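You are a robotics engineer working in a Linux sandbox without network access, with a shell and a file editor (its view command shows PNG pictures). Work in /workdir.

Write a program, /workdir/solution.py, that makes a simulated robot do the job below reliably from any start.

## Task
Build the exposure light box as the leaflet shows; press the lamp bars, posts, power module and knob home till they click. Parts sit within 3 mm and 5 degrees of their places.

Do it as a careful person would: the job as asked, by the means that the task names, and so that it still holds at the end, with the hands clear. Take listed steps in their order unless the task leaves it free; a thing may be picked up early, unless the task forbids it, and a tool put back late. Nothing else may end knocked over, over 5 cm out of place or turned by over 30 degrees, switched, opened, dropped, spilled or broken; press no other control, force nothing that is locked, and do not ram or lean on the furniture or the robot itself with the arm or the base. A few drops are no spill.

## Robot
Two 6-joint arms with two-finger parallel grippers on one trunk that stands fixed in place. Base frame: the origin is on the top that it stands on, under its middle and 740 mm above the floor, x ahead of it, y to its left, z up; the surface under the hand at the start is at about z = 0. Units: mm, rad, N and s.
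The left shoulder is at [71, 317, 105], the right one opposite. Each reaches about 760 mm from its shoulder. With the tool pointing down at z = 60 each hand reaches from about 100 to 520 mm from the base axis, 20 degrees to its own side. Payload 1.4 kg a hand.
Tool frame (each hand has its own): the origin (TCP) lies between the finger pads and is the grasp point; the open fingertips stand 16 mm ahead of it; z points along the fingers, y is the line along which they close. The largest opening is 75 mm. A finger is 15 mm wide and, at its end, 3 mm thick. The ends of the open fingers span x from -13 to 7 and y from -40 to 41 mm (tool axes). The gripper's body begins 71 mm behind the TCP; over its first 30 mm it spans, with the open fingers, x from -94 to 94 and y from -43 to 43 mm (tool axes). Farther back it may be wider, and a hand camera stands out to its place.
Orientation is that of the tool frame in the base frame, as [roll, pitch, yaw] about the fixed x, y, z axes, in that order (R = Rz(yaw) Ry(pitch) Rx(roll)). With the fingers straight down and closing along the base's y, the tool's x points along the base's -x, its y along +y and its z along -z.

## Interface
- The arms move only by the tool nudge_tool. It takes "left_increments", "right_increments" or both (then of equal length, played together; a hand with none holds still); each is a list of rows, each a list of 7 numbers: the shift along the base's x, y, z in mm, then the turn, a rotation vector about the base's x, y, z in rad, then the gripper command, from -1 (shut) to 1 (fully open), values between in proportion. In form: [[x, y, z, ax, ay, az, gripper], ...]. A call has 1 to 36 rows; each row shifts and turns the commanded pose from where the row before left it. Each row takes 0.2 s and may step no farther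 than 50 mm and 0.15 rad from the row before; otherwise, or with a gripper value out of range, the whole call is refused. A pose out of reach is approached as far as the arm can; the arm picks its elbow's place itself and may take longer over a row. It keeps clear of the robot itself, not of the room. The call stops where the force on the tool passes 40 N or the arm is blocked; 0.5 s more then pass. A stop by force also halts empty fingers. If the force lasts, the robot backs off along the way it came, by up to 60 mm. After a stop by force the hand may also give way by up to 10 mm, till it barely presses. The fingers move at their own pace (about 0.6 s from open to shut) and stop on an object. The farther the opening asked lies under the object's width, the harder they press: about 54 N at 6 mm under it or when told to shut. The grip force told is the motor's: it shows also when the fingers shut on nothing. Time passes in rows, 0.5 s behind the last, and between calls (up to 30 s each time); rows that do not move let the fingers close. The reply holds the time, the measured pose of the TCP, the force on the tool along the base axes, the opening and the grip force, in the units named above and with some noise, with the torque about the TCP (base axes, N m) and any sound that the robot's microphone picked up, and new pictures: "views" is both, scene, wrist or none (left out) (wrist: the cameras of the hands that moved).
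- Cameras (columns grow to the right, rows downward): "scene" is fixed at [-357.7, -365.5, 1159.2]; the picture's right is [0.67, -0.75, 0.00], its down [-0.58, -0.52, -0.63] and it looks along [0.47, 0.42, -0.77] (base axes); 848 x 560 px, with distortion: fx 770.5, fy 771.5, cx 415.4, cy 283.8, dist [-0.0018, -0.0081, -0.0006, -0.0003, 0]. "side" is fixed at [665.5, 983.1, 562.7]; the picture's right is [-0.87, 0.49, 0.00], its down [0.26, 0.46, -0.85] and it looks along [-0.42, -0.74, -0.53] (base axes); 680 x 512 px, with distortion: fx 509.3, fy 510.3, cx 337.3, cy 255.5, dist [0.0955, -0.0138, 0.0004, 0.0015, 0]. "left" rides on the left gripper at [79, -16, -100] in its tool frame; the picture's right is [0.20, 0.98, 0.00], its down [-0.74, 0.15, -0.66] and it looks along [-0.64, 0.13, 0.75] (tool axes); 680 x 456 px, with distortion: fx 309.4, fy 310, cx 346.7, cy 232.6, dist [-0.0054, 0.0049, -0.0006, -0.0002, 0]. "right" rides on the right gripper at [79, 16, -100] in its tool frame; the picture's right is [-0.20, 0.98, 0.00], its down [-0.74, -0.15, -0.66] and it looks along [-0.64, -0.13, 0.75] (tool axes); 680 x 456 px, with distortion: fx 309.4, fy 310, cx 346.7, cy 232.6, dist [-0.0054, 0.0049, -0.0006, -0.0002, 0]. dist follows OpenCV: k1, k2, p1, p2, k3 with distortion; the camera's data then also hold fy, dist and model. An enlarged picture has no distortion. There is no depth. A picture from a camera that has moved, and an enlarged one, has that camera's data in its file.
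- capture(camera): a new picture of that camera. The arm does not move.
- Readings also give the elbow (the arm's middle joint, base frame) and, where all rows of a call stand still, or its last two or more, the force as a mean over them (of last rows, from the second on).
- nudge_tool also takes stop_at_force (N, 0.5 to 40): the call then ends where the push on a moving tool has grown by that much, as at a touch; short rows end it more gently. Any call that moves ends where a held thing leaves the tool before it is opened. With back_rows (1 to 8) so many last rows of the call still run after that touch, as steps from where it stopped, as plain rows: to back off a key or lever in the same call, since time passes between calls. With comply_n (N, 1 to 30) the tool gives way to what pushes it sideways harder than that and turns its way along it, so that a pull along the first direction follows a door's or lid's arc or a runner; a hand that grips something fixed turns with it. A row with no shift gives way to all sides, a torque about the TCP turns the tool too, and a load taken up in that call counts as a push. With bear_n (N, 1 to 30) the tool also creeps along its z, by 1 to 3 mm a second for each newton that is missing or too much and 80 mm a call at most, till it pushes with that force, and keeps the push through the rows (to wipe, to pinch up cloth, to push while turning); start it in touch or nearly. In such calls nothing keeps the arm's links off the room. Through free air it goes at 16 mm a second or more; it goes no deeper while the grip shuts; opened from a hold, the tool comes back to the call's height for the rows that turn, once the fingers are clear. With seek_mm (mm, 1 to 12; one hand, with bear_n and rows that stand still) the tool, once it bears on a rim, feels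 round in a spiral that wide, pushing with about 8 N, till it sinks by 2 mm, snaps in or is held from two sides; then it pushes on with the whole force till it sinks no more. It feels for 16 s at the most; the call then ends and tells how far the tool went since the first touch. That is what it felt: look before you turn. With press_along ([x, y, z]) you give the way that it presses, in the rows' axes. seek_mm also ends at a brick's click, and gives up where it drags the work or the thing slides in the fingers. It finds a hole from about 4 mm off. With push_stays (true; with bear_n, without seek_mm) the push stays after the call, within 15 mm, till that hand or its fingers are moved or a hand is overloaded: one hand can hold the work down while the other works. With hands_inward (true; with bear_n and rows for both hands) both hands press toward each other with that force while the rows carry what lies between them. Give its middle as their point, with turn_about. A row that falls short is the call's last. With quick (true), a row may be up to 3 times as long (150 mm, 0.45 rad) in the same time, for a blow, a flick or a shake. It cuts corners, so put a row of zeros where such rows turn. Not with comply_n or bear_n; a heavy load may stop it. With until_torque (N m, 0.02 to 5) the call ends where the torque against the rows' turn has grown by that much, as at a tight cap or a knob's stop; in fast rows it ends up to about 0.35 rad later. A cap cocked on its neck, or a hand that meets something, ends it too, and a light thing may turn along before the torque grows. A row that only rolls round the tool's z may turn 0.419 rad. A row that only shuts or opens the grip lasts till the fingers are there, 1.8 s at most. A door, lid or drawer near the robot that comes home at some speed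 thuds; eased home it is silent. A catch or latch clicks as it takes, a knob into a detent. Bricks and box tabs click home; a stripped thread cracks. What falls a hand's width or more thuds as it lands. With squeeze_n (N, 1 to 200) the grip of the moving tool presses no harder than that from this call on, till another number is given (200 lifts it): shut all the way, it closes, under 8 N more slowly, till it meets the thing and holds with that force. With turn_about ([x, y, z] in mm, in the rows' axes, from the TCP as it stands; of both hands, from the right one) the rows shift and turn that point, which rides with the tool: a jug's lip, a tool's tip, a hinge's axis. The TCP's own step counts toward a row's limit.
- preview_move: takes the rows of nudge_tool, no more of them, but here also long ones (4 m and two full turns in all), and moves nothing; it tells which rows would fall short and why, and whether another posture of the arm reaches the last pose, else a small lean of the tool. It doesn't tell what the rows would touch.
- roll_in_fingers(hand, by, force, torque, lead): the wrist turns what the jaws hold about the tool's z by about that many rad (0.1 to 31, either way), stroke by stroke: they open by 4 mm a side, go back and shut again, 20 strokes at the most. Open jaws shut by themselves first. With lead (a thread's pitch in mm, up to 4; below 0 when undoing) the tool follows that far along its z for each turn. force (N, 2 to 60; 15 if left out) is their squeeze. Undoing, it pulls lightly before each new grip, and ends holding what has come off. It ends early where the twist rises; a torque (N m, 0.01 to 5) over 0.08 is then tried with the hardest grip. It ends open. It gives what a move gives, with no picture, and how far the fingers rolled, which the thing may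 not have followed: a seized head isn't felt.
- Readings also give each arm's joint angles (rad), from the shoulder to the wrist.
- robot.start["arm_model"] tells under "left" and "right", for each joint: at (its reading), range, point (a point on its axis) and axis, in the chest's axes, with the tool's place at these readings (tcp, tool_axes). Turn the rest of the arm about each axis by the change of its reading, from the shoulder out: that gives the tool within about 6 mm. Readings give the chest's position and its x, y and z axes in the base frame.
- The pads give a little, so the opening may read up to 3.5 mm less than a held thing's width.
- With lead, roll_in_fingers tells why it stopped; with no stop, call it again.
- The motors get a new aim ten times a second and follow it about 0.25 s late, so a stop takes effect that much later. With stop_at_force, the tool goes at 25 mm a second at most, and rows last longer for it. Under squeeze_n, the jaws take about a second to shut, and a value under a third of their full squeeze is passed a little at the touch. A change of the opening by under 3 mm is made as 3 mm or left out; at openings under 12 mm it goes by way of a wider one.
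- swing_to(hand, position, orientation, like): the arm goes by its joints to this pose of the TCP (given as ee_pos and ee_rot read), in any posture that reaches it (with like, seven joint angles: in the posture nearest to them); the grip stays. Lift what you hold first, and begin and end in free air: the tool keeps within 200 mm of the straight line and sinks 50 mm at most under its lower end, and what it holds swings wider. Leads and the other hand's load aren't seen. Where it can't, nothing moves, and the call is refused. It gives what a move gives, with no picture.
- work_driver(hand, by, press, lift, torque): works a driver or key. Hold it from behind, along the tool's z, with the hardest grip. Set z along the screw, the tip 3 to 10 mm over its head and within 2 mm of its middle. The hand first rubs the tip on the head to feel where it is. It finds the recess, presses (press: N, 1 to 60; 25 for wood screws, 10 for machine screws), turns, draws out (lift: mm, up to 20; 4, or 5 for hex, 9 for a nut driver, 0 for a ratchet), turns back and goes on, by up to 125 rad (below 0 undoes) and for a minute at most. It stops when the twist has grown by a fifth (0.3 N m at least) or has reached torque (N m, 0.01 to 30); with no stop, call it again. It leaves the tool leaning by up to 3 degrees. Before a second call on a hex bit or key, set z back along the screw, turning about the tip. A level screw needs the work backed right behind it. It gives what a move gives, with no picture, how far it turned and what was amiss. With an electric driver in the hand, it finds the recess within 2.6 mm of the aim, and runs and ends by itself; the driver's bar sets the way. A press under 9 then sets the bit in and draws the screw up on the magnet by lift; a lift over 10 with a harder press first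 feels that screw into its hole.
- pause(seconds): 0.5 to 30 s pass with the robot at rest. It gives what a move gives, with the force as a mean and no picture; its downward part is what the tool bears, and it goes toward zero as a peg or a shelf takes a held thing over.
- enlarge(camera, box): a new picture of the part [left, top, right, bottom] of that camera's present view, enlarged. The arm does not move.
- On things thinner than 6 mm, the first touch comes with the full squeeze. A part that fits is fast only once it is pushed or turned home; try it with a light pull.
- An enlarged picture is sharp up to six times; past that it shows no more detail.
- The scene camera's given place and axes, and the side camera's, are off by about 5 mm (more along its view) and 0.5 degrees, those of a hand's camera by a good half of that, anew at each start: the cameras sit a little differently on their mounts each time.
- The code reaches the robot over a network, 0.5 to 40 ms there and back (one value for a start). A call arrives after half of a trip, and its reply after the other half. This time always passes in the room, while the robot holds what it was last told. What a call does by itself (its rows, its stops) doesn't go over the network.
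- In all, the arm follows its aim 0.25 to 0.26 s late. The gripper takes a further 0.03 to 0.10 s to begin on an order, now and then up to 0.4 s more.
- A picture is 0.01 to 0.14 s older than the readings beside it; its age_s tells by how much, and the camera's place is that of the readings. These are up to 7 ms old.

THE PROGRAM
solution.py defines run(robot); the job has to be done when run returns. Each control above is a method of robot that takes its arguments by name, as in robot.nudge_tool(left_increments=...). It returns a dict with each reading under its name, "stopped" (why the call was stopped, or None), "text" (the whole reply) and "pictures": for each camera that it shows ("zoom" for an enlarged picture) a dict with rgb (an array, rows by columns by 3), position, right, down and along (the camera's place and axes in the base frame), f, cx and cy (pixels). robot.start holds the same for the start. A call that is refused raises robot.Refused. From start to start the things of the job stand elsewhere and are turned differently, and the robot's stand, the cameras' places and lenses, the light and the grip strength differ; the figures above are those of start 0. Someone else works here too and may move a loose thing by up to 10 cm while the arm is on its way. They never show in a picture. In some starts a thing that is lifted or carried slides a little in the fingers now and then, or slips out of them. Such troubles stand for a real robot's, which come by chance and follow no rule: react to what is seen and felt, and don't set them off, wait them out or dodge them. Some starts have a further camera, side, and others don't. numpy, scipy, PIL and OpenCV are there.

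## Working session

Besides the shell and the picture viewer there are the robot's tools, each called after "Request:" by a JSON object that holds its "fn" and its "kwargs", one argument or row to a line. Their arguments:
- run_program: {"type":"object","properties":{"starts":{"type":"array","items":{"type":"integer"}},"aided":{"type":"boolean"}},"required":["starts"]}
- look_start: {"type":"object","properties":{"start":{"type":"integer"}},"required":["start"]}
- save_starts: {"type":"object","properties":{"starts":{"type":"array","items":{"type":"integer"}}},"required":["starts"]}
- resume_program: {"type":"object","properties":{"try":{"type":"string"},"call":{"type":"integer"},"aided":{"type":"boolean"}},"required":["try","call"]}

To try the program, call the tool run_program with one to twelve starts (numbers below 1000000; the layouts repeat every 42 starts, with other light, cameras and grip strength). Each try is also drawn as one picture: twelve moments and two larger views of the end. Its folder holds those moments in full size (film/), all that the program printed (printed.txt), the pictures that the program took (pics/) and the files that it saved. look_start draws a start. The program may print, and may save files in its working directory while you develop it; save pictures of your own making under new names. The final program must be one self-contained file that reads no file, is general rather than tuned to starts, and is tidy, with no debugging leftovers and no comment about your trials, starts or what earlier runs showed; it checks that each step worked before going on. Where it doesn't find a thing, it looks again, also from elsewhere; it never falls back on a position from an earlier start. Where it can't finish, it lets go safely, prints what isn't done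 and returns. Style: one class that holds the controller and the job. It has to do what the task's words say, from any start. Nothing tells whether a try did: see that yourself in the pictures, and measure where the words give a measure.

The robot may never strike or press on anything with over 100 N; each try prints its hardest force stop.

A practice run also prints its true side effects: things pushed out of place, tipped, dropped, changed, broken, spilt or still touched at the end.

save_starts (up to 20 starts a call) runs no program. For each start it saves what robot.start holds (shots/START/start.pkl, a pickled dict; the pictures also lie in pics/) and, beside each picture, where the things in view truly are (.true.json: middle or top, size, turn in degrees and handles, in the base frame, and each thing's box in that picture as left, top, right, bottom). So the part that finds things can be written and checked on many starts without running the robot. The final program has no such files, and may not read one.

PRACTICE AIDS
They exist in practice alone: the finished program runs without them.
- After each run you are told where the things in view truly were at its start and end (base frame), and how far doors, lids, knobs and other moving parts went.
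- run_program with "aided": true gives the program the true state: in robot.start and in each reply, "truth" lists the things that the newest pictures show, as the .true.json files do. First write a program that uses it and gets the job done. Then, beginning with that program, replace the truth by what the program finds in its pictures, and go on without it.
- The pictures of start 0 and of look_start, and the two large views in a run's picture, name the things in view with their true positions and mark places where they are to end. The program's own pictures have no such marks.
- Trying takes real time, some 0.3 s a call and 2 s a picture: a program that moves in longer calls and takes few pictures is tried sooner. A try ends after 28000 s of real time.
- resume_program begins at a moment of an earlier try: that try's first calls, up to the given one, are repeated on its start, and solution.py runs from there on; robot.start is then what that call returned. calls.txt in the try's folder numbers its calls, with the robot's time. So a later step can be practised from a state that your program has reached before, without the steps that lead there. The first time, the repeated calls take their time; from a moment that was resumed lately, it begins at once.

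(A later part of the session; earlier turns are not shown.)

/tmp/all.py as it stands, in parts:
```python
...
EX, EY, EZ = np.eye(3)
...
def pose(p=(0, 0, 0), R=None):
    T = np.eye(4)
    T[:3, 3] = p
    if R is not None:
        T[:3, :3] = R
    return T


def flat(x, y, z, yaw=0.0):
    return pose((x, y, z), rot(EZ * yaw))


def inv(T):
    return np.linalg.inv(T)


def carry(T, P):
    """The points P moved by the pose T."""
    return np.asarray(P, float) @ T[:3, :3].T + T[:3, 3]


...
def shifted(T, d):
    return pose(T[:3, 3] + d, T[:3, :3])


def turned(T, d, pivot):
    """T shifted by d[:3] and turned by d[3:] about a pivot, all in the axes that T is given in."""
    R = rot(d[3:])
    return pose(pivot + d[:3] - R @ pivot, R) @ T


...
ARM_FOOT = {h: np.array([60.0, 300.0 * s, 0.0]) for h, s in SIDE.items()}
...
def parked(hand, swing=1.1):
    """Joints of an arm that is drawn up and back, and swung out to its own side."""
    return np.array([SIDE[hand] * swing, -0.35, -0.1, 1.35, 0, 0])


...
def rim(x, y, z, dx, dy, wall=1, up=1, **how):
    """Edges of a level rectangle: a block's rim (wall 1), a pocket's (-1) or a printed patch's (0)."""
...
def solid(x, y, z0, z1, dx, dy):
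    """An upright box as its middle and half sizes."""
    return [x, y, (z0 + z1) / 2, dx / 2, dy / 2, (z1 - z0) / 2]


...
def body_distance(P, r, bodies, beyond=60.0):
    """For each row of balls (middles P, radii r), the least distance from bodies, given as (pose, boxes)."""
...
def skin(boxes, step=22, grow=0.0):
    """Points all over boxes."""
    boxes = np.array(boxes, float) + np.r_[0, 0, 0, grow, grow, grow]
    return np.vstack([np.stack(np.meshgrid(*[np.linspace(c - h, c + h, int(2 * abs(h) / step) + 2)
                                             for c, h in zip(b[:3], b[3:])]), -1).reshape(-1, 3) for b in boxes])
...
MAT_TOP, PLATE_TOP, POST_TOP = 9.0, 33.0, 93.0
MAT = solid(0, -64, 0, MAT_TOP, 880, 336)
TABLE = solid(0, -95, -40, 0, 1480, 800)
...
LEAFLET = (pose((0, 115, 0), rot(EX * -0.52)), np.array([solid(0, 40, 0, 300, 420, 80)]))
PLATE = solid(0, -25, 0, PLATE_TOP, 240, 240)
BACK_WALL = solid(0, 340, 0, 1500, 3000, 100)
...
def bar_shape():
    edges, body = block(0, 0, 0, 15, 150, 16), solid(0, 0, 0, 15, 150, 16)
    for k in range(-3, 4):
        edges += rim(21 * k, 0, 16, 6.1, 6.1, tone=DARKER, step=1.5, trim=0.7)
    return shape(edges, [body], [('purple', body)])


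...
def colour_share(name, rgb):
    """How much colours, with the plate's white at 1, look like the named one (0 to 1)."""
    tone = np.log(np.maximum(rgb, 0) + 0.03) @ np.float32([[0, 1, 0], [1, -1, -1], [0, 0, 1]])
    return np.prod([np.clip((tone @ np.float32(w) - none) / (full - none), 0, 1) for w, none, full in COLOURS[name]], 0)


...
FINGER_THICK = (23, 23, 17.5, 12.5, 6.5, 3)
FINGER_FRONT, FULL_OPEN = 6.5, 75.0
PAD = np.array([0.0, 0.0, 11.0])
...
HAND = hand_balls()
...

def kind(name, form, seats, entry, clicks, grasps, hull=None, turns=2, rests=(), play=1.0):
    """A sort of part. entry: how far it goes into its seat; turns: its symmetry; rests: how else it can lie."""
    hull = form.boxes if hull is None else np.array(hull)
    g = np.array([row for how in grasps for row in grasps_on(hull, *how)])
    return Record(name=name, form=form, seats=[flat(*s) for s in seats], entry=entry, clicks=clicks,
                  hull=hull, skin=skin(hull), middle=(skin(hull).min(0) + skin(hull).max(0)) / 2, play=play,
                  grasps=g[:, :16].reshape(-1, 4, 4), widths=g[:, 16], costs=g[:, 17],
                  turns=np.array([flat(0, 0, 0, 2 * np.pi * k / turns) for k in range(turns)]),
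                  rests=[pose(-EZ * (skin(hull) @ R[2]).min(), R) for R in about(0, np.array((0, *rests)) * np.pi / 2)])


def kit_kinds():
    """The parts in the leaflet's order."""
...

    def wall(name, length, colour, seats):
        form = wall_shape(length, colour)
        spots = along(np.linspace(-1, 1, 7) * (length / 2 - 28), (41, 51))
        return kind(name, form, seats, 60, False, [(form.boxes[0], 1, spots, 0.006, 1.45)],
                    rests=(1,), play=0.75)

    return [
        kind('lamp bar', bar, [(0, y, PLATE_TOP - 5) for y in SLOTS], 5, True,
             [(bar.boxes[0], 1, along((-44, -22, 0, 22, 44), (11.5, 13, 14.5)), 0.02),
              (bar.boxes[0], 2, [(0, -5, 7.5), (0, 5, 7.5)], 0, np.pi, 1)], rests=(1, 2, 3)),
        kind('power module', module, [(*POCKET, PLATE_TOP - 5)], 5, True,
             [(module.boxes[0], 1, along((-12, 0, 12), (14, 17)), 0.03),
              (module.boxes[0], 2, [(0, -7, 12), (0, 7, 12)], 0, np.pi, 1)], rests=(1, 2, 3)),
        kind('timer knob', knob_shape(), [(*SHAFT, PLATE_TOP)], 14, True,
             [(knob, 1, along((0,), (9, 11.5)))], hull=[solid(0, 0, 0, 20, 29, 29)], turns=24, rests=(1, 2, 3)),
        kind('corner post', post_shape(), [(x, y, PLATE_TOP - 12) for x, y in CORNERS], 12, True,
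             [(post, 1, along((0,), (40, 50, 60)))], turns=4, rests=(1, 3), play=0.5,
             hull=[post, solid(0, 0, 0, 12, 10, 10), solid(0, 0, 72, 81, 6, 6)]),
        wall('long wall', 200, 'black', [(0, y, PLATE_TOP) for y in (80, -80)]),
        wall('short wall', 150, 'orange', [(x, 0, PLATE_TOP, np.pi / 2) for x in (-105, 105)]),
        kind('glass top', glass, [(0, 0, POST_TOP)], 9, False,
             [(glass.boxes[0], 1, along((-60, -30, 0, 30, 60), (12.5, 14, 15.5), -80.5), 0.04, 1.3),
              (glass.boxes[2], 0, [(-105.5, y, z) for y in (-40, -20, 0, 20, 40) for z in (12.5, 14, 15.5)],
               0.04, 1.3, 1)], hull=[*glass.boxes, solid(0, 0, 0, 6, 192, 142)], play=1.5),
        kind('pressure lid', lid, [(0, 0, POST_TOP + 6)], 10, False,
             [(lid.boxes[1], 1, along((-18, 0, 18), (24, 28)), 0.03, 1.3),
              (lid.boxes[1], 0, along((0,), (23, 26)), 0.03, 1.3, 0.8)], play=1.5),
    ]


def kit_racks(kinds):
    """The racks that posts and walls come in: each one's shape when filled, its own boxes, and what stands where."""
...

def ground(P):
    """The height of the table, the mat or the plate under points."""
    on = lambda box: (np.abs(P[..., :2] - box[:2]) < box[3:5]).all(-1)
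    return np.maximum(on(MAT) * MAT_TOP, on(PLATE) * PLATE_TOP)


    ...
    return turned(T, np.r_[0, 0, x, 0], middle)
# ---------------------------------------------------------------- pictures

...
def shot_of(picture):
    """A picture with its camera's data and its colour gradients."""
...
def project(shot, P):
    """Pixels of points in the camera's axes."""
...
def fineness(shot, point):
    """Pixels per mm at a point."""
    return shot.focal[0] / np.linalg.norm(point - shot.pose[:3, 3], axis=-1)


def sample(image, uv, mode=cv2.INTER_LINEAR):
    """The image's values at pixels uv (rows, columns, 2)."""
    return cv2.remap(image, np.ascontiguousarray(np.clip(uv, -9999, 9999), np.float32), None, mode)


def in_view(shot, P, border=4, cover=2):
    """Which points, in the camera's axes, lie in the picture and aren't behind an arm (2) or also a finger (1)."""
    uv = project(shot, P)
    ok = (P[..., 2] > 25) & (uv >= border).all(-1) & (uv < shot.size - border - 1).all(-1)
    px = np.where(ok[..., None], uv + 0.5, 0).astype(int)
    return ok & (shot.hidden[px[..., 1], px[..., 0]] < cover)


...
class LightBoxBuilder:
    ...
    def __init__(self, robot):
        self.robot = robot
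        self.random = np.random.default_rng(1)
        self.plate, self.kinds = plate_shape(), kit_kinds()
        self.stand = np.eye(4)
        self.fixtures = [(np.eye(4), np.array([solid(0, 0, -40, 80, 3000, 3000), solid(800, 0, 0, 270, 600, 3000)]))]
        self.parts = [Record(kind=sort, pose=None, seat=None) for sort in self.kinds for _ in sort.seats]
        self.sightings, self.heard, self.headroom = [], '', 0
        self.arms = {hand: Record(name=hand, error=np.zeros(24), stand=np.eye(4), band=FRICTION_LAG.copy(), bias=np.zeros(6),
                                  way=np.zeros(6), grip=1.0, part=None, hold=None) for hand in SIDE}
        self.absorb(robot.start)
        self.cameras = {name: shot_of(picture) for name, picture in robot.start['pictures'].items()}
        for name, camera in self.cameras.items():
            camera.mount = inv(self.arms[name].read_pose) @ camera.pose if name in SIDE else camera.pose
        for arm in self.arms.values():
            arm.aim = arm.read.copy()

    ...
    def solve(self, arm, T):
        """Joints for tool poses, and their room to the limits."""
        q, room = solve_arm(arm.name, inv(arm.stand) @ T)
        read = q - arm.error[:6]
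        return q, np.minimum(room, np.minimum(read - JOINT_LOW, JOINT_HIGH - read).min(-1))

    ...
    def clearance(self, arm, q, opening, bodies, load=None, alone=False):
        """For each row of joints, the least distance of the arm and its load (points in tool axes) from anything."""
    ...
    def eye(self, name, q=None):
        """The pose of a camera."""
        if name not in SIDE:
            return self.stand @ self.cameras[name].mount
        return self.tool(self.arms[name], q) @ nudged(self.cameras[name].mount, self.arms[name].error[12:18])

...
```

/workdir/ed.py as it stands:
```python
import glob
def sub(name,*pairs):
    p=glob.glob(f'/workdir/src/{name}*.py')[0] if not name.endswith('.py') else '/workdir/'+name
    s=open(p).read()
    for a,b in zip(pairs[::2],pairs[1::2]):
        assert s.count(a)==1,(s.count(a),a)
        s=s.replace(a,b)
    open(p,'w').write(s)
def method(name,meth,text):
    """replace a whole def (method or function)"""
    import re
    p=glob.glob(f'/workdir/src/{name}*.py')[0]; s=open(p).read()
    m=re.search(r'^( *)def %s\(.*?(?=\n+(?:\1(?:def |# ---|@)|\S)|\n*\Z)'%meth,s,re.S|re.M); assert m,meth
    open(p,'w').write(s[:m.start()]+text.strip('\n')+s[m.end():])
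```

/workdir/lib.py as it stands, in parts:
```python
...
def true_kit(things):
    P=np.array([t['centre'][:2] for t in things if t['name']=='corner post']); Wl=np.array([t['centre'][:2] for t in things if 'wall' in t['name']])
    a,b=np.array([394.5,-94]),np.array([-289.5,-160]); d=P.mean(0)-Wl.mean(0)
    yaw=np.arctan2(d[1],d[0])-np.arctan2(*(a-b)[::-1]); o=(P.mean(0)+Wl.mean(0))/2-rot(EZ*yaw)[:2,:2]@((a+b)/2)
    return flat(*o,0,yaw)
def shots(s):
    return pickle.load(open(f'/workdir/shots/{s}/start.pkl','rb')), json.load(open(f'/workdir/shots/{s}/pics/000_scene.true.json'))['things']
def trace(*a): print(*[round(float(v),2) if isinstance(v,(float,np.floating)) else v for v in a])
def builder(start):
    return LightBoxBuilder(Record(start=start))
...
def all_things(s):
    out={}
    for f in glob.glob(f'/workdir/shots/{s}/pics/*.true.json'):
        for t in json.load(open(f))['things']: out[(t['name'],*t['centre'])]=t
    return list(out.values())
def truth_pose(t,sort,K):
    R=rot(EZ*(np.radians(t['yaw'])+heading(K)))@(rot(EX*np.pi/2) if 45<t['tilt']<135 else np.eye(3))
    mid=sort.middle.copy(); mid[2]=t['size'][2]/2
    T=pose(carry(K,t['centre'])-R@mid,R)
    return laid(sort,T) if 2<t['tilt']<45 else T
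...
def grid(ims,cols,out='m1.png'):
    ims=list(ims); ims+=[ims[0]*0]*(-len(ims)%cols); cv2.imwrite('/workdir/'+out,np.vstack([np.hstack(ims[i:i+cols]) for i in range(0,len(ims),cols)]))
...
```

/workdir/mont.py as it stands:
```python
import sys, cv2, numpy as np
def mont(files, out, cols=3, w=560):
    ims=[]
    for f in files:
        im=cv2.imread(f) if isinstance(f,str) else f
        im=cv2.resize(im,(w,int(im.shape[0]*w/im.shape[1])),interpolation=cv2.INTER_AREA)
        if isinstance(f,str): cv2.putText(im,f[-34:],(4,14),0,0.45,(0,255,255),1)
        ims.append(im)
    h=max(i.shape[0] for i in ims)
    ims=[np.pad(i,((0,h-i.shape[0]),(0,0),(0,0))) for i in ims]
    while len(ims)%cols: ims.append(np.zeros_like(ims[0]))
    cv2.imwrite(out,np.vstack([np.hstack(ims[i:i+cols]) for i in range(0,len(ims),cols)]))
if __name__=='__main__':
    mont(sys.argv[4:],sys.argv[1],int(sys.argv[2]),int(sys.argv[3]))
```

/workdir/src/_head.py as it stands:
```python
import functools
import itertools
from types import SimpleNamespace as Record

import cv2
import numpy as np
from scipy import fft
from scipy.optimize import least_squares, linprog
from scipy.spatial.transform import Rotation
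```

View /workdir/m1.png

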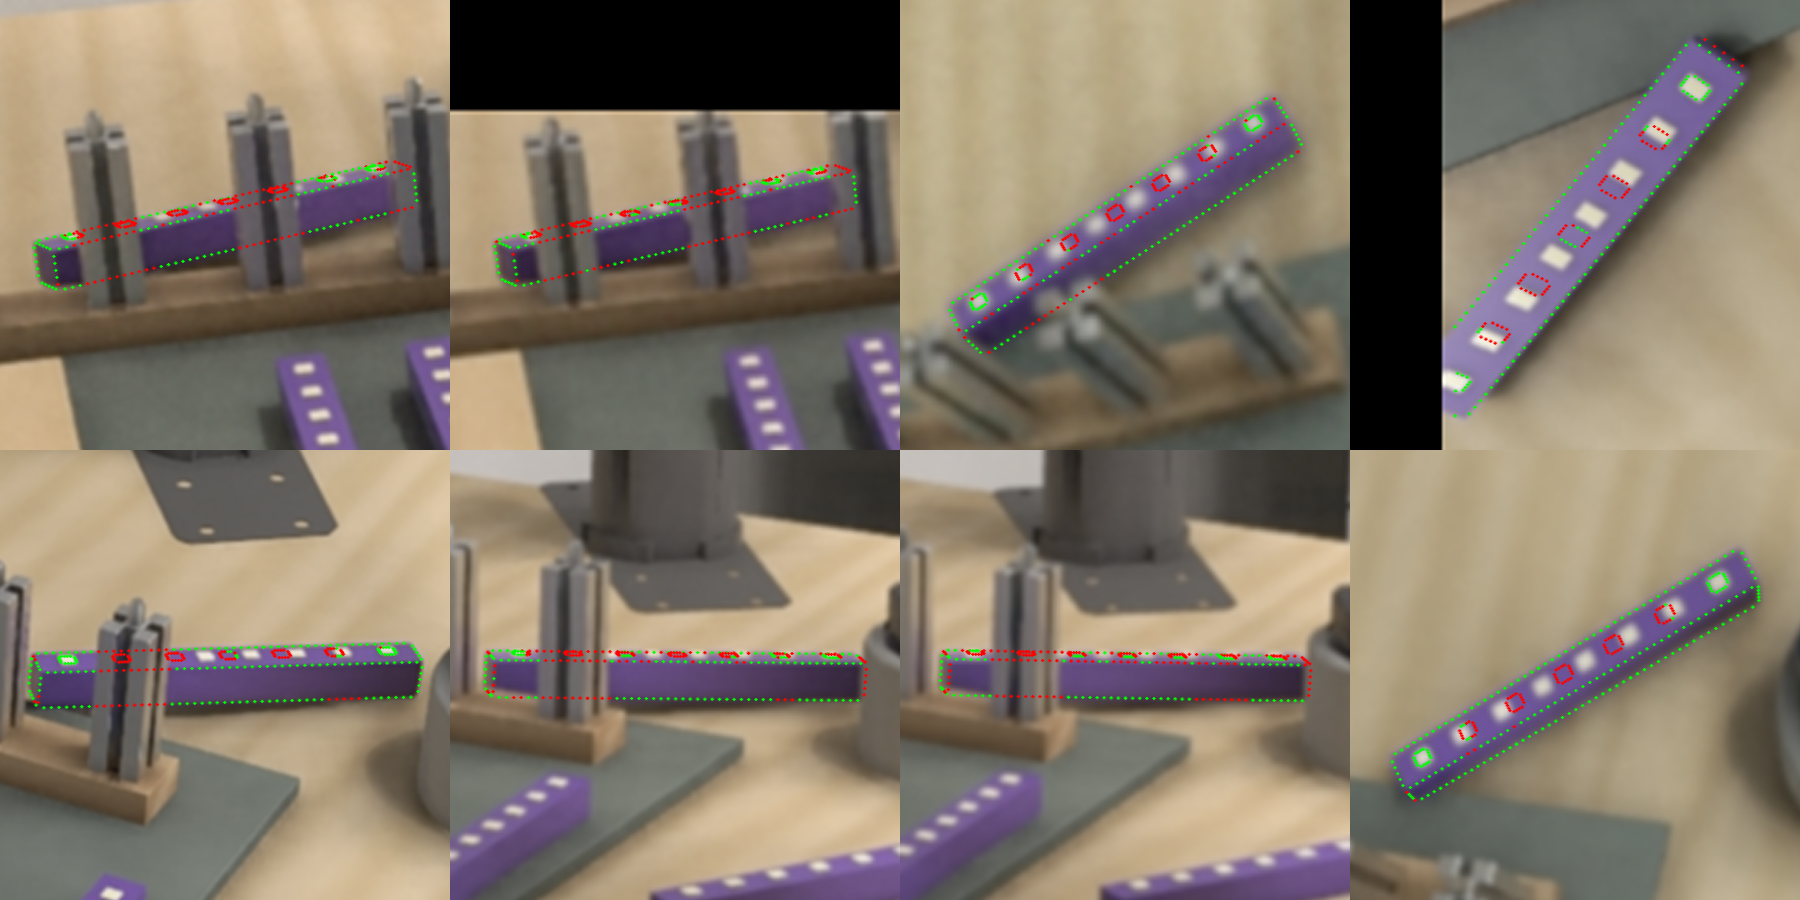

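```bash
cd /workdir && cat > t27.py <<'E'
from lib import *
kl=kit_kinds(); kinds={k.name:k for k in kl}; ims=[]; sizes=set()
for s in range(30):
    st,_=shots(s); th=all_things(s); K=inv(true_kit(th)); sh=[shot_of(p) for p in st['pictures'].values()]
    for x in sh: x.pose=K@x.pose; x.doubt=8
    sizes|={(t['name'],*t['size']) for t in th}
    row=[]
    for name,half,z in (('lamp bar',(80,18),16),('power module',(40,18),24),('timer knob',(20,18),20)):
        k=kinds[name]; best=None
        for t in th:
            if t['name']==name and t['tilt']<3:
                T=truth_pose(t,k,K)
                for x in sh:
                    X,Y=np.meshgrid(np.arange(-half[0],half[0],.5),np.arange(-half[1],half[1],.5)); P=carry(inv(x.pose)@T,np.dstack([X,Y,X*0+z]))
                    if in_view(x,P).mean()>.8:
                        im=sample(x.image,project(x,P)); sc=min(colour_share(k.form.paints[0][0],im/x.white).mean(),.3)*fineness(x,T[:3,3])
                        if best is None or sc>best[0]: best=(sc,im)
        row.append(best[1][...,::-1].astype(np.uint8) if best else np.zeros((72,half[0]*4,3),np.uint8))
    im=np.hstack(row).copy(); cv2.putText(im,str(s),(2,14),0,.5,(0,255,255)); ims.append(im)
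grid(ims,3); print(sizes)
E
python3 t27.py
```

```text
{('short wall', 150.0, 4.0, 59.0), ('glass top', 230.0, 180.0, 16.0), ('pressure lid', 189.0, 139.0, 38.0), ('long wall', 200.0, 4.0, 59.0), ('corner post', 20.0, 20.0, 81.0), ('timer knob', 30.0, 30.0, 20.0), ('power module', 70.0, 28.0, 24.0), ('lamp bar', 150.0, 16.0, 16.0)}
```

View /workdir/m1.png

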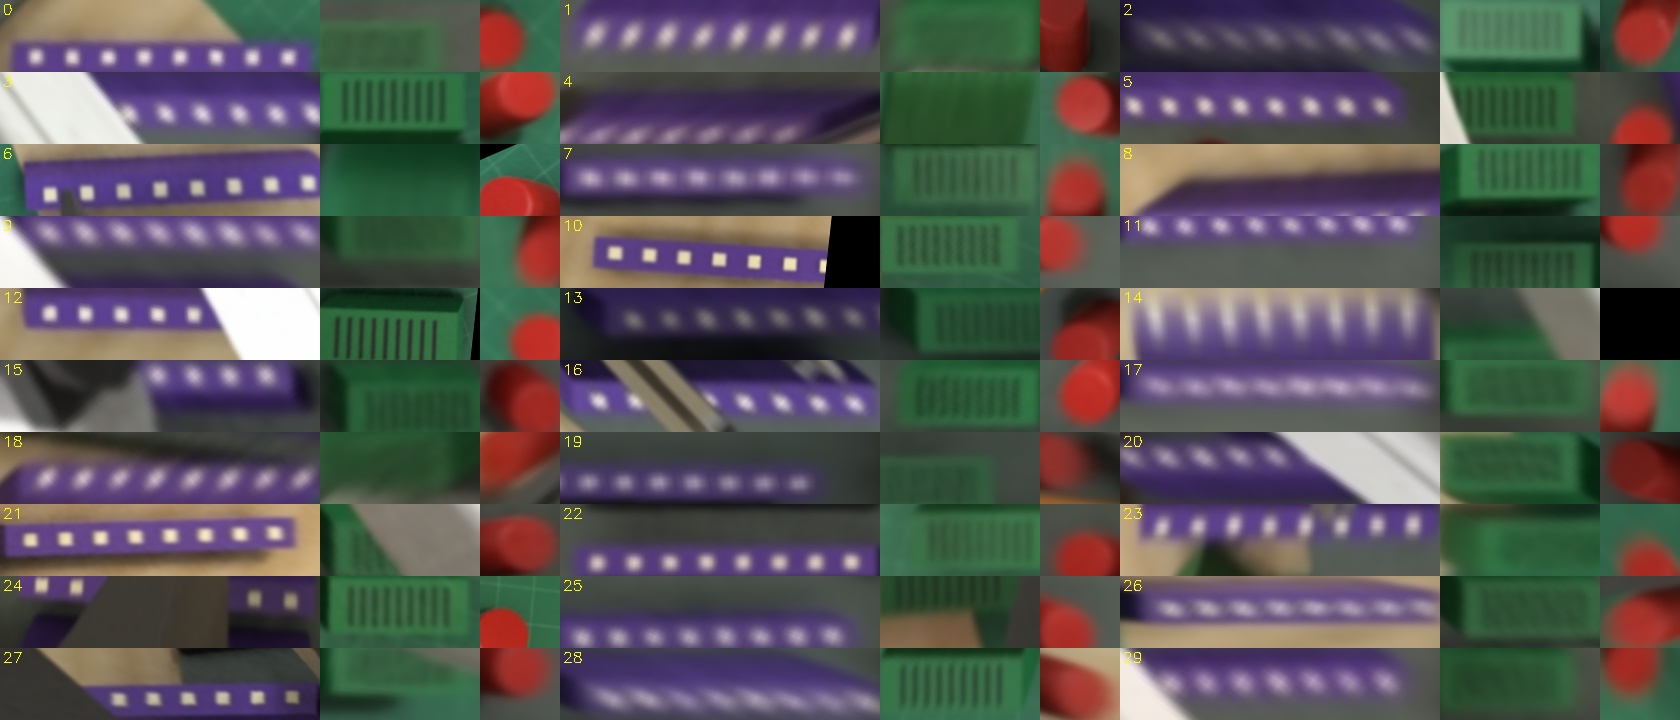

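```bash
cd /workdir && python3 - <<'E'
from ed import *
sub('c_kit',"""    for k in range(-3, 4):
        edges += rim(21 * k,""","""    for x in range(-63, 64, 18):
        edges += rim(x,""",
"hull=None, turns=2, rests=(), play=1.0):","hull=None, turns=2, rests=(), tilts=(), stands=True):",
'''"""A sort of part. entry: how far it goes into its seat; turns: its symmetry; rests: how else it can lie."""''',
'''"""A sort of part.

    entry: how far it goes into its seat; turns: its symmetry; rests: the quarter rolls in which it can also lie;
    tilts: by how many degrees it may lean toward the robot on entering; stands: whether it may be set down bare.
    """''',"/ 2, play=play,","/ 2,\n                  tilts=np.radians((0, *tilts)), stands=stands,",
"rests=(1,), play=0.75)","rests=(1,), tilts=(2, 4, 7, 10, 13, 16, 20), stands=False)","rests=(1, 3), play=0.5,","rests=(1, 3), tilts=(2,),",
"solid(0, 0, 0, 6, 192, 142)], play=1.5)","solid(0, 0, 0, 6, 192, 142)])","0.03, 1.3, 0.8)], play=1.5)","0.03, 1.3, 0.8)], tilts=(2, 4, 7))",
"np.pi, 1)], rests=(1, 2, 3)),\n        kind('power","np.pi, 1)], rests=(1, 2, 3), tilts=(2, 4)),\n        kind('power",
"def ground(P):",'''def tilted(sort, T, axis, angle):
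    """Pose T leant about a level axis, with the part's lowest point kept at its height."""
    leant = turned(T, np.r_[0, 0, 0, axis * angle], carry(T, sort.middle) * (1, 1, 0) + EZ * lowest(sort, T))
    return shifted(leant, EZ * (lowest(sort, T) - lowest(sort, leant)))


def lowest(sort, T):
    return carry(T, sort.skin)[:, 2].min()


def ground(P):''')
open('src/p_plan.py','w').write('''
    # ------------------------------------------------------------ planning

    def relays(self, sort, part, count):
        """Random free and level places where a part can be set down to be taken anew."""
        spots = skin([solid(0, -200, 0, 0, 1200, 440)], 20)[::2]
        far = np.min([np.linalg.norm(spots - carry(self.stand, foot), axis=1) for foot in ARM_FOOT.values()], 0)
        found = []
        for x, y, _ in self.random.permutation(spots[(far > 170) & (far < 560)]):
            rest = sort.rests[self.random.integers(len(sort.rests)) * (self.random.random() < 0.4)]
            T = flat(x, y, 0, self.random.uniform(0, 2 * np.pi)) @ rest
            P = carry(T, skin(sort.hull, 22, 6))
            under = ground(P)
            if np.ptp(under) == 0 and under[0] < PLATE_TOP:
                P[:, 2] = under[0] + 12
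                if body_distance(P[None], 0, self.bodies(part)[2:])[0] > 14:
                    found.append(shifted(T, EZ * under[0]))
            if len(found) >= count:
                break
        return found

    def stops(self, sort, parts, seat, relays):
        """The poses at which a hand may take or put a part on its way. Each belongs to a place; 0 is the seat."""
        stop = lambda place, T, rise, take, put, part=None: Record(
            place=place, pose=T, rise=rise, take=take, put=put, part=part)
        found = [stop(0, tilted(sort, shifted(seat, EZ * sort.entry), EX, tilt), 6, np.inf, 25 * tilt + 0.5 * (tilt > 0))
                 for tilt in sort.tilts]
        found += [stop(1 + k, part.pose, 22, 0, np.inf, part) for k, part in enumerate(parts)]
        for k, T in enumerate(relays, 1 + len(parts)):
            found.append(stop(k, T, 15, 0, 4 + 2 * (T[2, 2] < 0.7)))
            if len(sort.rests) == 4 and len(sort.turns) == 2:
                found += [stop(k, shifted(tilted(sort, T, T[:3, 0], roll), EZ * 2), 15, np.inf, 7) for roll in (-0.5, 0.5)]
        return [Record(**{**vars(s), 'pose': s.pose @ turn}) for s in found for turn in sort.turns]

    def reach_costs(self, arm, stops, grasps, widths):
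        """For each stop and grasp, the cost of the arm's posture, and how far the hand stays above the ground."""
        poses = np.array([s.pose for s in stops])
        tools = poses[:, None] @ grasps
        room = self.solve(arm, tools)[1]
        i, j = np.nonzero(room > 0.025)
        raised = tools[i, j]
        raised[:, 2, 3] += np.array([s.rise for s in stops])[i]
        room[i, j] = np.minimum(room[i, j], self.solve(arm, raised)[1])
        up, height = tools[i, j, 2], np.zeros(room.shape)
        balls = up[:, :3] @ HAND[:, :3].T + np.outer(up[:, 1] * (widths[j] + PLAY) / 2, HAND[:, 4]) - HAND[:, 3]
        height[i, j] = balls.min(1, initial=60) + up[:, 3] - ground(poses[i, :3, 3])
        return np.where(room > 0.025, 0.15 / (np.abs(room) + 0.1), np.inf) + 0.4 * (1 + tools[..., 2, 2]), height

    def plan(self, sort, seat, holder=None):
        """The next move of the cheapest way to bring a part of a sort to its seat, by way of relays if need be.

        Gives the arm, the stop to take it at (None if the holder has it already), the stop to put it at, and the grasp.
        """
        arms, grasps, widths, costs = list(self.arms.values()), sort.grasps, sort.widths, sort.costs
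        parts = [p for p in self.parts if p.kind is sort and p.pose is not None and p.seat is None and not holder]
        if holder:
            grasps, widths, costs = np.r_[grasps, [inv(holder.hold)]], np.r_[widths, holder.width], np.r_[costs, np.inf]
        for count in (0, 60, 240)[:3 if sort.stands else 1]:
            mover = holder.part if holder else parts[0] if len(parts) == 1 else None
            stops = self.stops(sort, parts, seat, self.relays(sort, mover, count) if count else [])
            place, take, put = np.array([(s.place, s.take, s.put) for s in stops]).T
            reach, clear = np.array([self.reach_costs(arm, stops, grasps, widths) for arm in arms]).swapaxes(0, 1)
            a, s, g = np.nonzero((reach < np.inf) & (clear > 0.3))
            reach, clear, place = reach[a, s, g], clear[a, s, g], place[s].astype(int)
            reach += self.dither * self.random.random(len(reach))
            checked = np.zeros(len(reach), bool)
            while True:
                cost = reach + np.where(clear > 0.3, 1.5 / (np.abs(clear) + 0.5), np.inf)
                to_go = np.r_[0, np.full(len(stops), np.inf)]
                for _ in range(4):
                    putting, holding = cost + put[s] + to_go[place], np.full((2, len(grasps)), np.inf)
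                    np.minimum.at(holding, (a, g), putting)
                    taking = cost + take[s] + costs[g] + holding[a, g]
                    np.minimum.at(to_go, place, taking)
                first = (a == arms.index(holder)) & (g == len(grasps) - 1) if holder else place <= len(parts)
                totals = np.where(first, putting if holder else taking, np.inf)
                if totals.min(initial=np.inf) > (99 if count or not sort.stands else 9):
                    break
                way = [totals.argmin()]
                while place[way[-1]]:
                    last = way[-1]
                    if len(way) % 2 == bool(holder):
                        way.append(np.where(place == place[last], taking, np.inf).argmin())
                    else:
                        way.append(np.where((a == a[last]) & (g == g[last]), putting, np.inf).argmin())
                k = next((k for k in way if not checked[k]), None)
                if k is None:
                    trace('plan', sort.name, totals.min(), [(arms[a[k]].name, stops[s[k]].pose[:3, 3].round().tolist(), round(np.degrees(np.arccos(-(stops[s[k]].pose @ grasps[g[k]])[2, 2].clip(-1, 1)))), round(clear[k], 1), round(stops[s[k]].put, 1)) for k in way])
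                    return Record(arm=arms[a[way[0]]], take=None if holder else stops[s[way[0]]],
                                  put=stops[s[way[not holder]]], grasp=grasps[g[way[0]]], width=widths[g[way[0]]])
                row = np.flatnonzero((a == a[k]) & (s == s[k]))
                clear[row], checked[row] = self.hand_room(arms[a[k]], sort, stops[s[k]], seat, mover,
                                                          grasps[g[row]], widths[g[row]]), True
        raise RuntimeError(f'no arm can bring a {sort.name} to its place')

    def hand_room(self, arm, sort, stop, seat, mover, grasps, widths):
        """How far an arm stays from everything when it opens its fingers at a stop, for each grasp."""
        bodies, least = self.bodies(stop.part, mover), np.full(len(grasps), 60.0)
        for T, width in itertools.product([stop.pose] + [seat] * (stop.place == 0), np.unique(widths)):
            some = widths == width
            q, room = self.solve(arm, T @ grasps[some])
            clear = self.clearance(arm, q, min(width + PLAY, FULL_OPEN), bodies, alone=True)
            least[some] = np.minimum(least[some], clear * (room > 0.025 - 0.05 * stop.put))
        return least
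''')
sub('c_kit',"FINGER_FRONT, FULL_OPEN = 6.5, 75.0","FINGER_FRONT, FULL_OPEN, PLAY = 6.5, 75.0, 7.0")
sub('m_class',"self.sightings, self.heard, self.headroom = [], '', 0","self.sightings, self.heard, self.headroom, self.dither = [], '', 0, 0.0")
E
cat >> lib.py <<'E'
def ideal(s):
    st,_=shots(s); th=all_things(s); b=builder(st); b.stand=K=inv(true_kit(th)); kinds={k.name:k for k in b.kinds}
    for a in b.arms.values(): a.stand=K; a.read=parked(a.name)
    b.fixtures=[(np.eye(4), np.array([box])) for box in (TABLE, MAT, BACK_WALL, PLATE)] + [LEAFLET]
    for (f,boxes,m),at in zip(kit_racks(b.kinds),((-289.5,-160,9),(394.5,-94,9))): b.fixtures.append((pose(at),boxes))
    for t in th: next(p for p in b.parts if p.kind.name==t['name'] and p.pose is None).pose=truth_pose(t,kinds[t['name']],K)
    return b
E
cat > t28.py <<'E'
from lib import *
import sys,time,lib
def tr(*a):
    if V or a[2]>5.5: print(' ',a[1],round(a[2],1),' | '.join(f'{h[0]} {p[0]:.0f},{p[1]:.0f} lean{l} c{c} p{u}' for h,p,l,c,u in a[3]))
lib.trace=tr; V=len(sys.argv)==2
for s in map(int,sys.argv[1:]):
    b=ideal(s); t=time.time(); print(s,[carry(b.stand,f).round()[:2] for f in ARM_FOOT.values()])
    for k in b.kinds:
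        for seat in k.seats:
            try:
                for _ in range(5):
                    m=b.plan(k,seat); p=m.take.part
                    if m.put.place==0: p.pose=p.seat=seat; break
                    T=m.put.pose
                    if m.put.put==7: T=min((tilted(k,T,T[:3,0],r) for r in(-.5,.5)),key=lambda T:-np.abs(T[2,:3]).max()); T=shifted(T,-2*EZ)
                    p.pose=T
            except RuntimeError as e:
                print('  !!',e); p=next(p for p in b.parts if p.kind is k and p.seat is None); p.pose=p.seat=seat
    print('  time',round(time.time()-t))
E
python3 t28.py 0
```

```text
0 [array([  -4., -442.]), array([ 581., -307.])]
  lamp bar 4.7 l 281,-302 lean0 c9.3 pinf | l 0,54 lean4 c4.3 p2.2
  lamp bar 2.5 l 251,-165 lean0 c9.3 pinf | l 0,18 lean0 c4.3 p0.0
  lamp bar 2.4 l 250,-121 lean0 c9.3 pinf | l 0,-18 lean0 c4.3 p0.0
  lamp bar 4.8 r 468,-114 lean53 c3.8 pinf | r 0,-54 lean50 c1.9 p0.0
  power module 1.4 l -55,-194 lean0 c11.8 pinf | l -55,-120 lean0 c6.8 p0.0
  timer knob 1.3 l 139,-314 lean0 c6.3 pinf | l 70,-120 lean0 c6.3 p0.0
  !! no arm can bring a corner post to its place
  corner post 1.8 r 395,-67 lean50 c19.8 pinf | r 105,80 lean50 c20.4 p0.0
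  corner post 1.0 l 395,-121 lean30 c31.4 pinf | l -105,-80 lean30 c21.6 p0.0
  corner post 1.0 r 395,-11 lean30 c21.4 pinf | r 105,-80 lean30 c16.9 p0.0
  !! no arm can bring a long wall to its place
  long wall 1.9 l -290,-109 lean10 c30.0 pinf | l 0,-80 lean10 c27.2 p0.0
  short wall 1.0 l -290,-211 lean30 c16.8 pinf | l -105,0 lean30 c33.4 p0.0
  short wall 1.0 l -290,-177 lean30 c36.4 pinf | l 105,0 lean30 c33.4 p0.0
  glass top 2.3 l -290,9 lean10 c6.5 pinf | l 0,0 lean10 c13.6 p0.0
  pressure lid 2.1 l 255,26 lean30 c15.9 pinf | l 0,0 lean30 c15.9 p0.0
  time 4
```

```bash
cd /workdir && python3 - <<'E'
from ed import *
sub('p_plan',"'pose': s.pose @ turn})","'pose': s.pose @ turn, 'seat': seat @ turn})","stops[s[k]], seat, mover,","stops[s[k]], mover,","def hand_room(self, arm, sort, stop, seat, mover,","def hand_room(self, arm, stop, mover,","self.hand_room(arms[a[k]], sort, ","self.hand_room(arms[a[k]], ","[seat] * (stop.place","[stop.seat] * (stop.place",
"(room > 0.025 - 0.05 * stop.put)","(room > 0.025 - 0.05 * min(stop.put, 9))")
E
python3 t28.py 0 | tail -11; (python3 t28.py $(seq 1 14) > /tmp/a 2>&1 &  python3 t28.py $(seq 15 29) > /tmp/b 2>&1; wait; cat /tmp/a /tmp/b | grep -v time | sed 's/array//g')
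```

```text
  corner post 1.0 l 395,-177 lean30 c20.0 pinf | l -105,80 lean30 c20.9 p0.0
  corner post 1.1 l 395,-121 lean30 c18.9 pinf | l 105,80 lean30 c20.9 p0.0
  corner post 1.2 l 395,-67 lean40 c19.6 pinf | l -105,-80 lean40 c19.4 p0.0
  corner post 1.0 r 395,-11 lean30 c21.4 pinf | r 105,-80 lean30 c16.9 p0.0
  !! no arm can bring a long wall to its place
  long wall 1.9 l -290,-109 lean10 c30.0 pinf | l 0,-80 lean10 c27.2 p0.0
  short wall 1.0 l -290,-211 lean30 c16.8 pinf | l -105,0 lean30 c33.4 p0.0
  short wall 1.0 l -290,-177 lean30 c36.4 pinf | l 105,0 lean30 c33.4 p0.0
  glass top 2.3 l -290,9 lean10 c6.5 pinf | l 0,0 lean10 c13.6 p0.0
  pressure lid 2.1 l 255,26 lean30 c15.9 pinf | l 0,0 lean30 c15.9 p0.0
  time 3
1 [([  34., -409.]), ([ 622., -287.])]
  !! no arm can bring a lamp bar to its place
  long wall 6.9 l -290,-143 lean30 c16.4 pinf | l 0,80 lean31 c21.0 p4.9
2 [([-519., -348.]), ([  76., -425.])]
  lamp bar 22.6 r 465,-14 lean50 c5.4 pinf | r 423,-324 lean50 c5.4 p6 | r 423,-324 lean0 c7.8 p6 | r 462,-420 lean61 c0.4 p7 | r 462,-420 lean0 c9.3 p4 | r 0,-54 lean0 c4.3 p0.0
  lamp bar 13.9 r 423,-324 lean0 c7.8 pinf | r 266,-114 lean61 c0.4 p7 | r 266,-114 lean0 c9.3 p4 | r 0,-54 lean0 c4.3 p0.0
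3 [([ -14., -359.]), ([ 583., -408.])]
4 [([-560., -284.]), ([  37., -343.])]
5 [([-203., -388.]), ([ 394., -328.])]
6 [([-627., -281.]), ([ -43., -419.])]
  long wall 7.3 r -290,-143 lean40 c6.5 pinf | r 0,80 lean41 c10.1 p4.9
7 [([ -11., -393.]), ([ 589., -381.])]
  long wall 6.4 l -290,-143 lean40 c6.5 pinf | l 0,80 lean41 c11.6 p3.6
8 [([-395., -310.]), ([ 192., -437.])]
9 [([ -44., -328.]), ([ 555., -363.])]
10 [([ -47., -411.]), ([ 552., -368.])]
  long wall 6.9 l -290,-143 lean30 c16.9 pinf | l 0,80 lean31 c20.0 p4.9
11 [([ 213., -444.]), ([691., -81.])]
  long wall 7.5 l -290,-143 lean60 c8.5 pinf | l 0,80 lean61 c10.4 p4.9
  !! no arm can bring a glass top to its place
12 [([  72., -425.]), ([ 654., -277.])]
  long wall 7.3 l -290,-143 lean40 c6.5 pinf | l 0,80 lean41 c8.2 p4.9
13 [([-607., -330.]), ([ -16., -433.])]
  !! no arm can bring a lamp bar to its place
  long wall 9.3 r -290,-143 lean10 c16.2 pinf | r 0,80 lean19 c16.5 p7.5
14 [([-123., -401.]), ([ 476., -365.])]
  long wall 5.5 l -290,-143 lean40 c16.2 pinf | l 0,80 lean41 c18.4 p3.6
15 [([  69., -396.]), ([ 667., -354.])]
  long wall 5.8 l -290,-143 lean40 c6.6 pinf | l 0,80 lean41 c11.6 p3.6
16 [([ -44., -360.]), ([ 555., -344.])]
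17 [([  93., -393.]), ([ 690., -334.])]
  lamp bar 7.8 r 489,7 lean24 c8.4 pinf | r 246,-171 lean20 c4.9 p4 | l 246,-171 lean0 c9.3 p4 | l 0,-54 lean0 c4.3 p0.0
18 [([  60., -409.]), ([ 654., -323.])]
  long wall 6.3 l -290,-143 lean40 c6.8 pinf | l 0,80 lean41 c11.6 p3.6
19 [([-131., -405.]), ([ 463., -324.])]
  long wall 5.6 l -290,-143 lean40 c15.4 pinf | l 0,80 lean41 c18.4 p3.6
20 [([-109., -373.]), ([ 490., -341.])]
21 [([-162., -402.]), ([ 428., -294.])]
22 [([  52., -400.]), ([ 644., -304.])]
  long wall 6.0 l -290,-143 lean40 c6.8 pinf | l 0,80 lean41 c11.6 p3.6
23 [([-145., -388.]), ([ 453., -335.])]
24 [([-612., -338.]), ([ -16., -410.])]
  long wall 7.1 r -290,-143 lean30 c17.1 pinf | r 0,80 lean31 c9.3 p4.9
25 [([ 189., -449.]), ([ 690., -120.])]
  long wall 8.0 l -290,-143 lean60 c4.6 pinf | l 0,80 lean61 c3.4 p4.9
26 [([-108., -389.]), ([ 491., -374.])]
27 [([ -28., -387.]), ([ 571., -358.])]
  lamp bar 7.9 r 384,91 lean20 c4.9 pinf | r 207,-343 lean20 c4.9 p4 | l 207,-343 lean0 c9.3 p4 | l 0,-54 lean0 c4.3 p0.0
  long wall 5.8 l -290,-143 lean30 c16.8 pinf | l 0,80 lean31 c21.0 p3.6
28 [([  85., -381.]), ([ 684., -344.])]
  lamp bar 13.4 r 455,-211 lean0 c6.4 pinf | r 226,-133 lean61 c0.4 p7 | l 226,-133 lean0 c9.3 p4 | l 0,-54 lean0 c4.3 p0.0
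29 [([ -27., -358.]), ([ 573., -375.])]
```

```bash
cd /workdir && cat > t29.py <<'E'
from lib import *
def diag(s,ki,si,pick=None):
    b=ideal(s); k=b.kinds[ki]; parts=[p for p in b.parts if p.kind is k]
    stops=b.stops(k,parts,k.seats[si],[])
    for arm in b.arms.values():
        c,h=b.reach_costs(arm,stops,k.grasps,k.widths)
        for i,st in enumerate(stops):
            ok=(c[i]<np.inf); ok2=ok&(h[i]>.3)
            cl=b.hand_room(arm,st,None,k.grasps[ok2],k.widths[ok2]) if ok2.any() else np.zeros(1)
            if ok.any() and (i%2==0 or ki==6): print(s,arm.name,st.place,st.pose[:3,3].round(),st.pose[2,:3],ok.sum(),ok2.sum(),(cl>.3).sum(),cl.max().round(1))
diag(1,0,3); diag(13,0,0); diag(11,6,0); diag(0,4,0)
E
python3 t29.py
```

```text
1 left 0 [  0. -54.  33.] [0. 0. 1.] 276 243 176 4.3
1 left 0 [  0. -54.  33.] [0.   0.03 1.  ] 277 243 176 4.3
1 left 0 [  0. -54.  34.] [0.   0.07 1.  ] 282 243 176 4.3
1 left 1 [ 361. -253.    5.] [0.05 0.16 0.99] 139 102 81 11.5
1 left 2 [ 250. -165.    9.] [0. 0. 1.] 211 144 114 9.3
1 left 3 [431. -51.   9.] [0. 0. 1.] 114 54 0 -3.3
1 left 4 [250. -77.   9.] [0. 0. 1.] 220 153 132 9.3
1 right 0 [  0. -54.  33.] [0. 0. 1.] 75 12 8 2.0
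1 right 0 [  0. -54.  33.] [0.   0.03 1.  ] 76 12 8 2.0
1 right 0 [  0. -54.  34.] [0.   0.07 1.  ] 74 12 8 2.0
1 right 1 [ 361. -253.    5.] [0.05 0.16 0.99] 147 125 109 11.5
1 right 2 [ 250. -165.    9.] [0. 0. 1.] 133 96 63 9.3
1 right 3 [431. -51.   9.] [0. 0. 1.] 170 121 0 -3.3
1 right 4 [250. -77.   9.] [0. 0. 1.] 134 90 57 9.3
13 left 0 [ 0. 54. 33.] [0. 0. 1.] 49 0 0 0.0
13 left 0 [ 0. 54. 33.] [0.   0.03 1.  ] 52 0 0 0.0
13 left 0 [ 0. 54. 34.] [0.   0.07 1.  ] 51 0 0 0.0
13 right 0 [ 0. 54. 33.] [0. 0. 1.] 21 10 5 3.2
13 right 0 [ 0. 54. 33.] [0.   0.03 1.  ] 140 137 110 4.3
13 right 0 [ 0. 54. 34.] [0.   0.07 1.  ] 192 192 131 4.3
13 right 1 [ 302. -276.    6.] [0.07 0.04 1.  ] 233 154 154 15.5
13 right 2 [ 250. -165.    9.] [0. 0. 1.] 167 112 94 9.3
13 right 3 [ 226. -117.    9.] [0. 0. 1.] 236 168 144 9.3
13 right 4 [487. -81.   5.] [-0.07 -0.    1.  ] 40 0 0 0.0
11 left 0 [  0.   0. 102.] [0. 0. 1.] 193 193 193 60.0
11 left 0 [  0.   0. 102.] [0. 0. 1.] 90 90 90 60.0
11 left 1 [-350.   59.    9.] [0. 0. 1.] 12 0 0 0.0
11 left 1 [-350.   59.    9.] [0. 0. 1.] 12 0 0 0.0
11 right 0 [  0.   0. 102.] [0. 0. 1.] 21 21 21 60.0
11 right 0 [  0.   0. 102.] [0. 0. 1.] 15 15 15 44.3
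0 left 0 [ 0. 80. 94.] [0.   0.28 0.96] 111 111 0 0.0
0 left 0 [ 0. 80. 94.] [0.   0.34 0.94] 182 182 2 25.0
0 left 1 [-290. -143.   12.] [0. 0. 1.] 120 106 95 19.8
0 left 2 [-290. -109.   12.] [0. 0. 1.] 115 100 89 20.0
0 right 0 [ 0. 80. 93.] [0. 0. 1.] 11 11 5 20.4
0 right 0 [ 0. 80. 93.] [0.   0.03 1.  ] 11 11 5 20.4
0 right 0 [ 0. 80. 93.] [0.   0.07 1.  ] 12 12 6 20.4
0 right 0 [ 0. 80. 93.] [0.   0.12 0.99] 14 14 8 27.0
0 right 0 [ 0. 80. 93.] [0.   0.17 0.98] 14 14 8 27.0
0 right 0 [ 0. 80. 93.] [0.   0.22 0.97] 18 18 12 35.8
0 right 0 [ 0. 80. 94.] [0.   0.28 0.96] 18 18 12 35.8
0 right 0 [ 0. 80. 94.] [0.   0.34 0.94] 22 22 16 35.8
```

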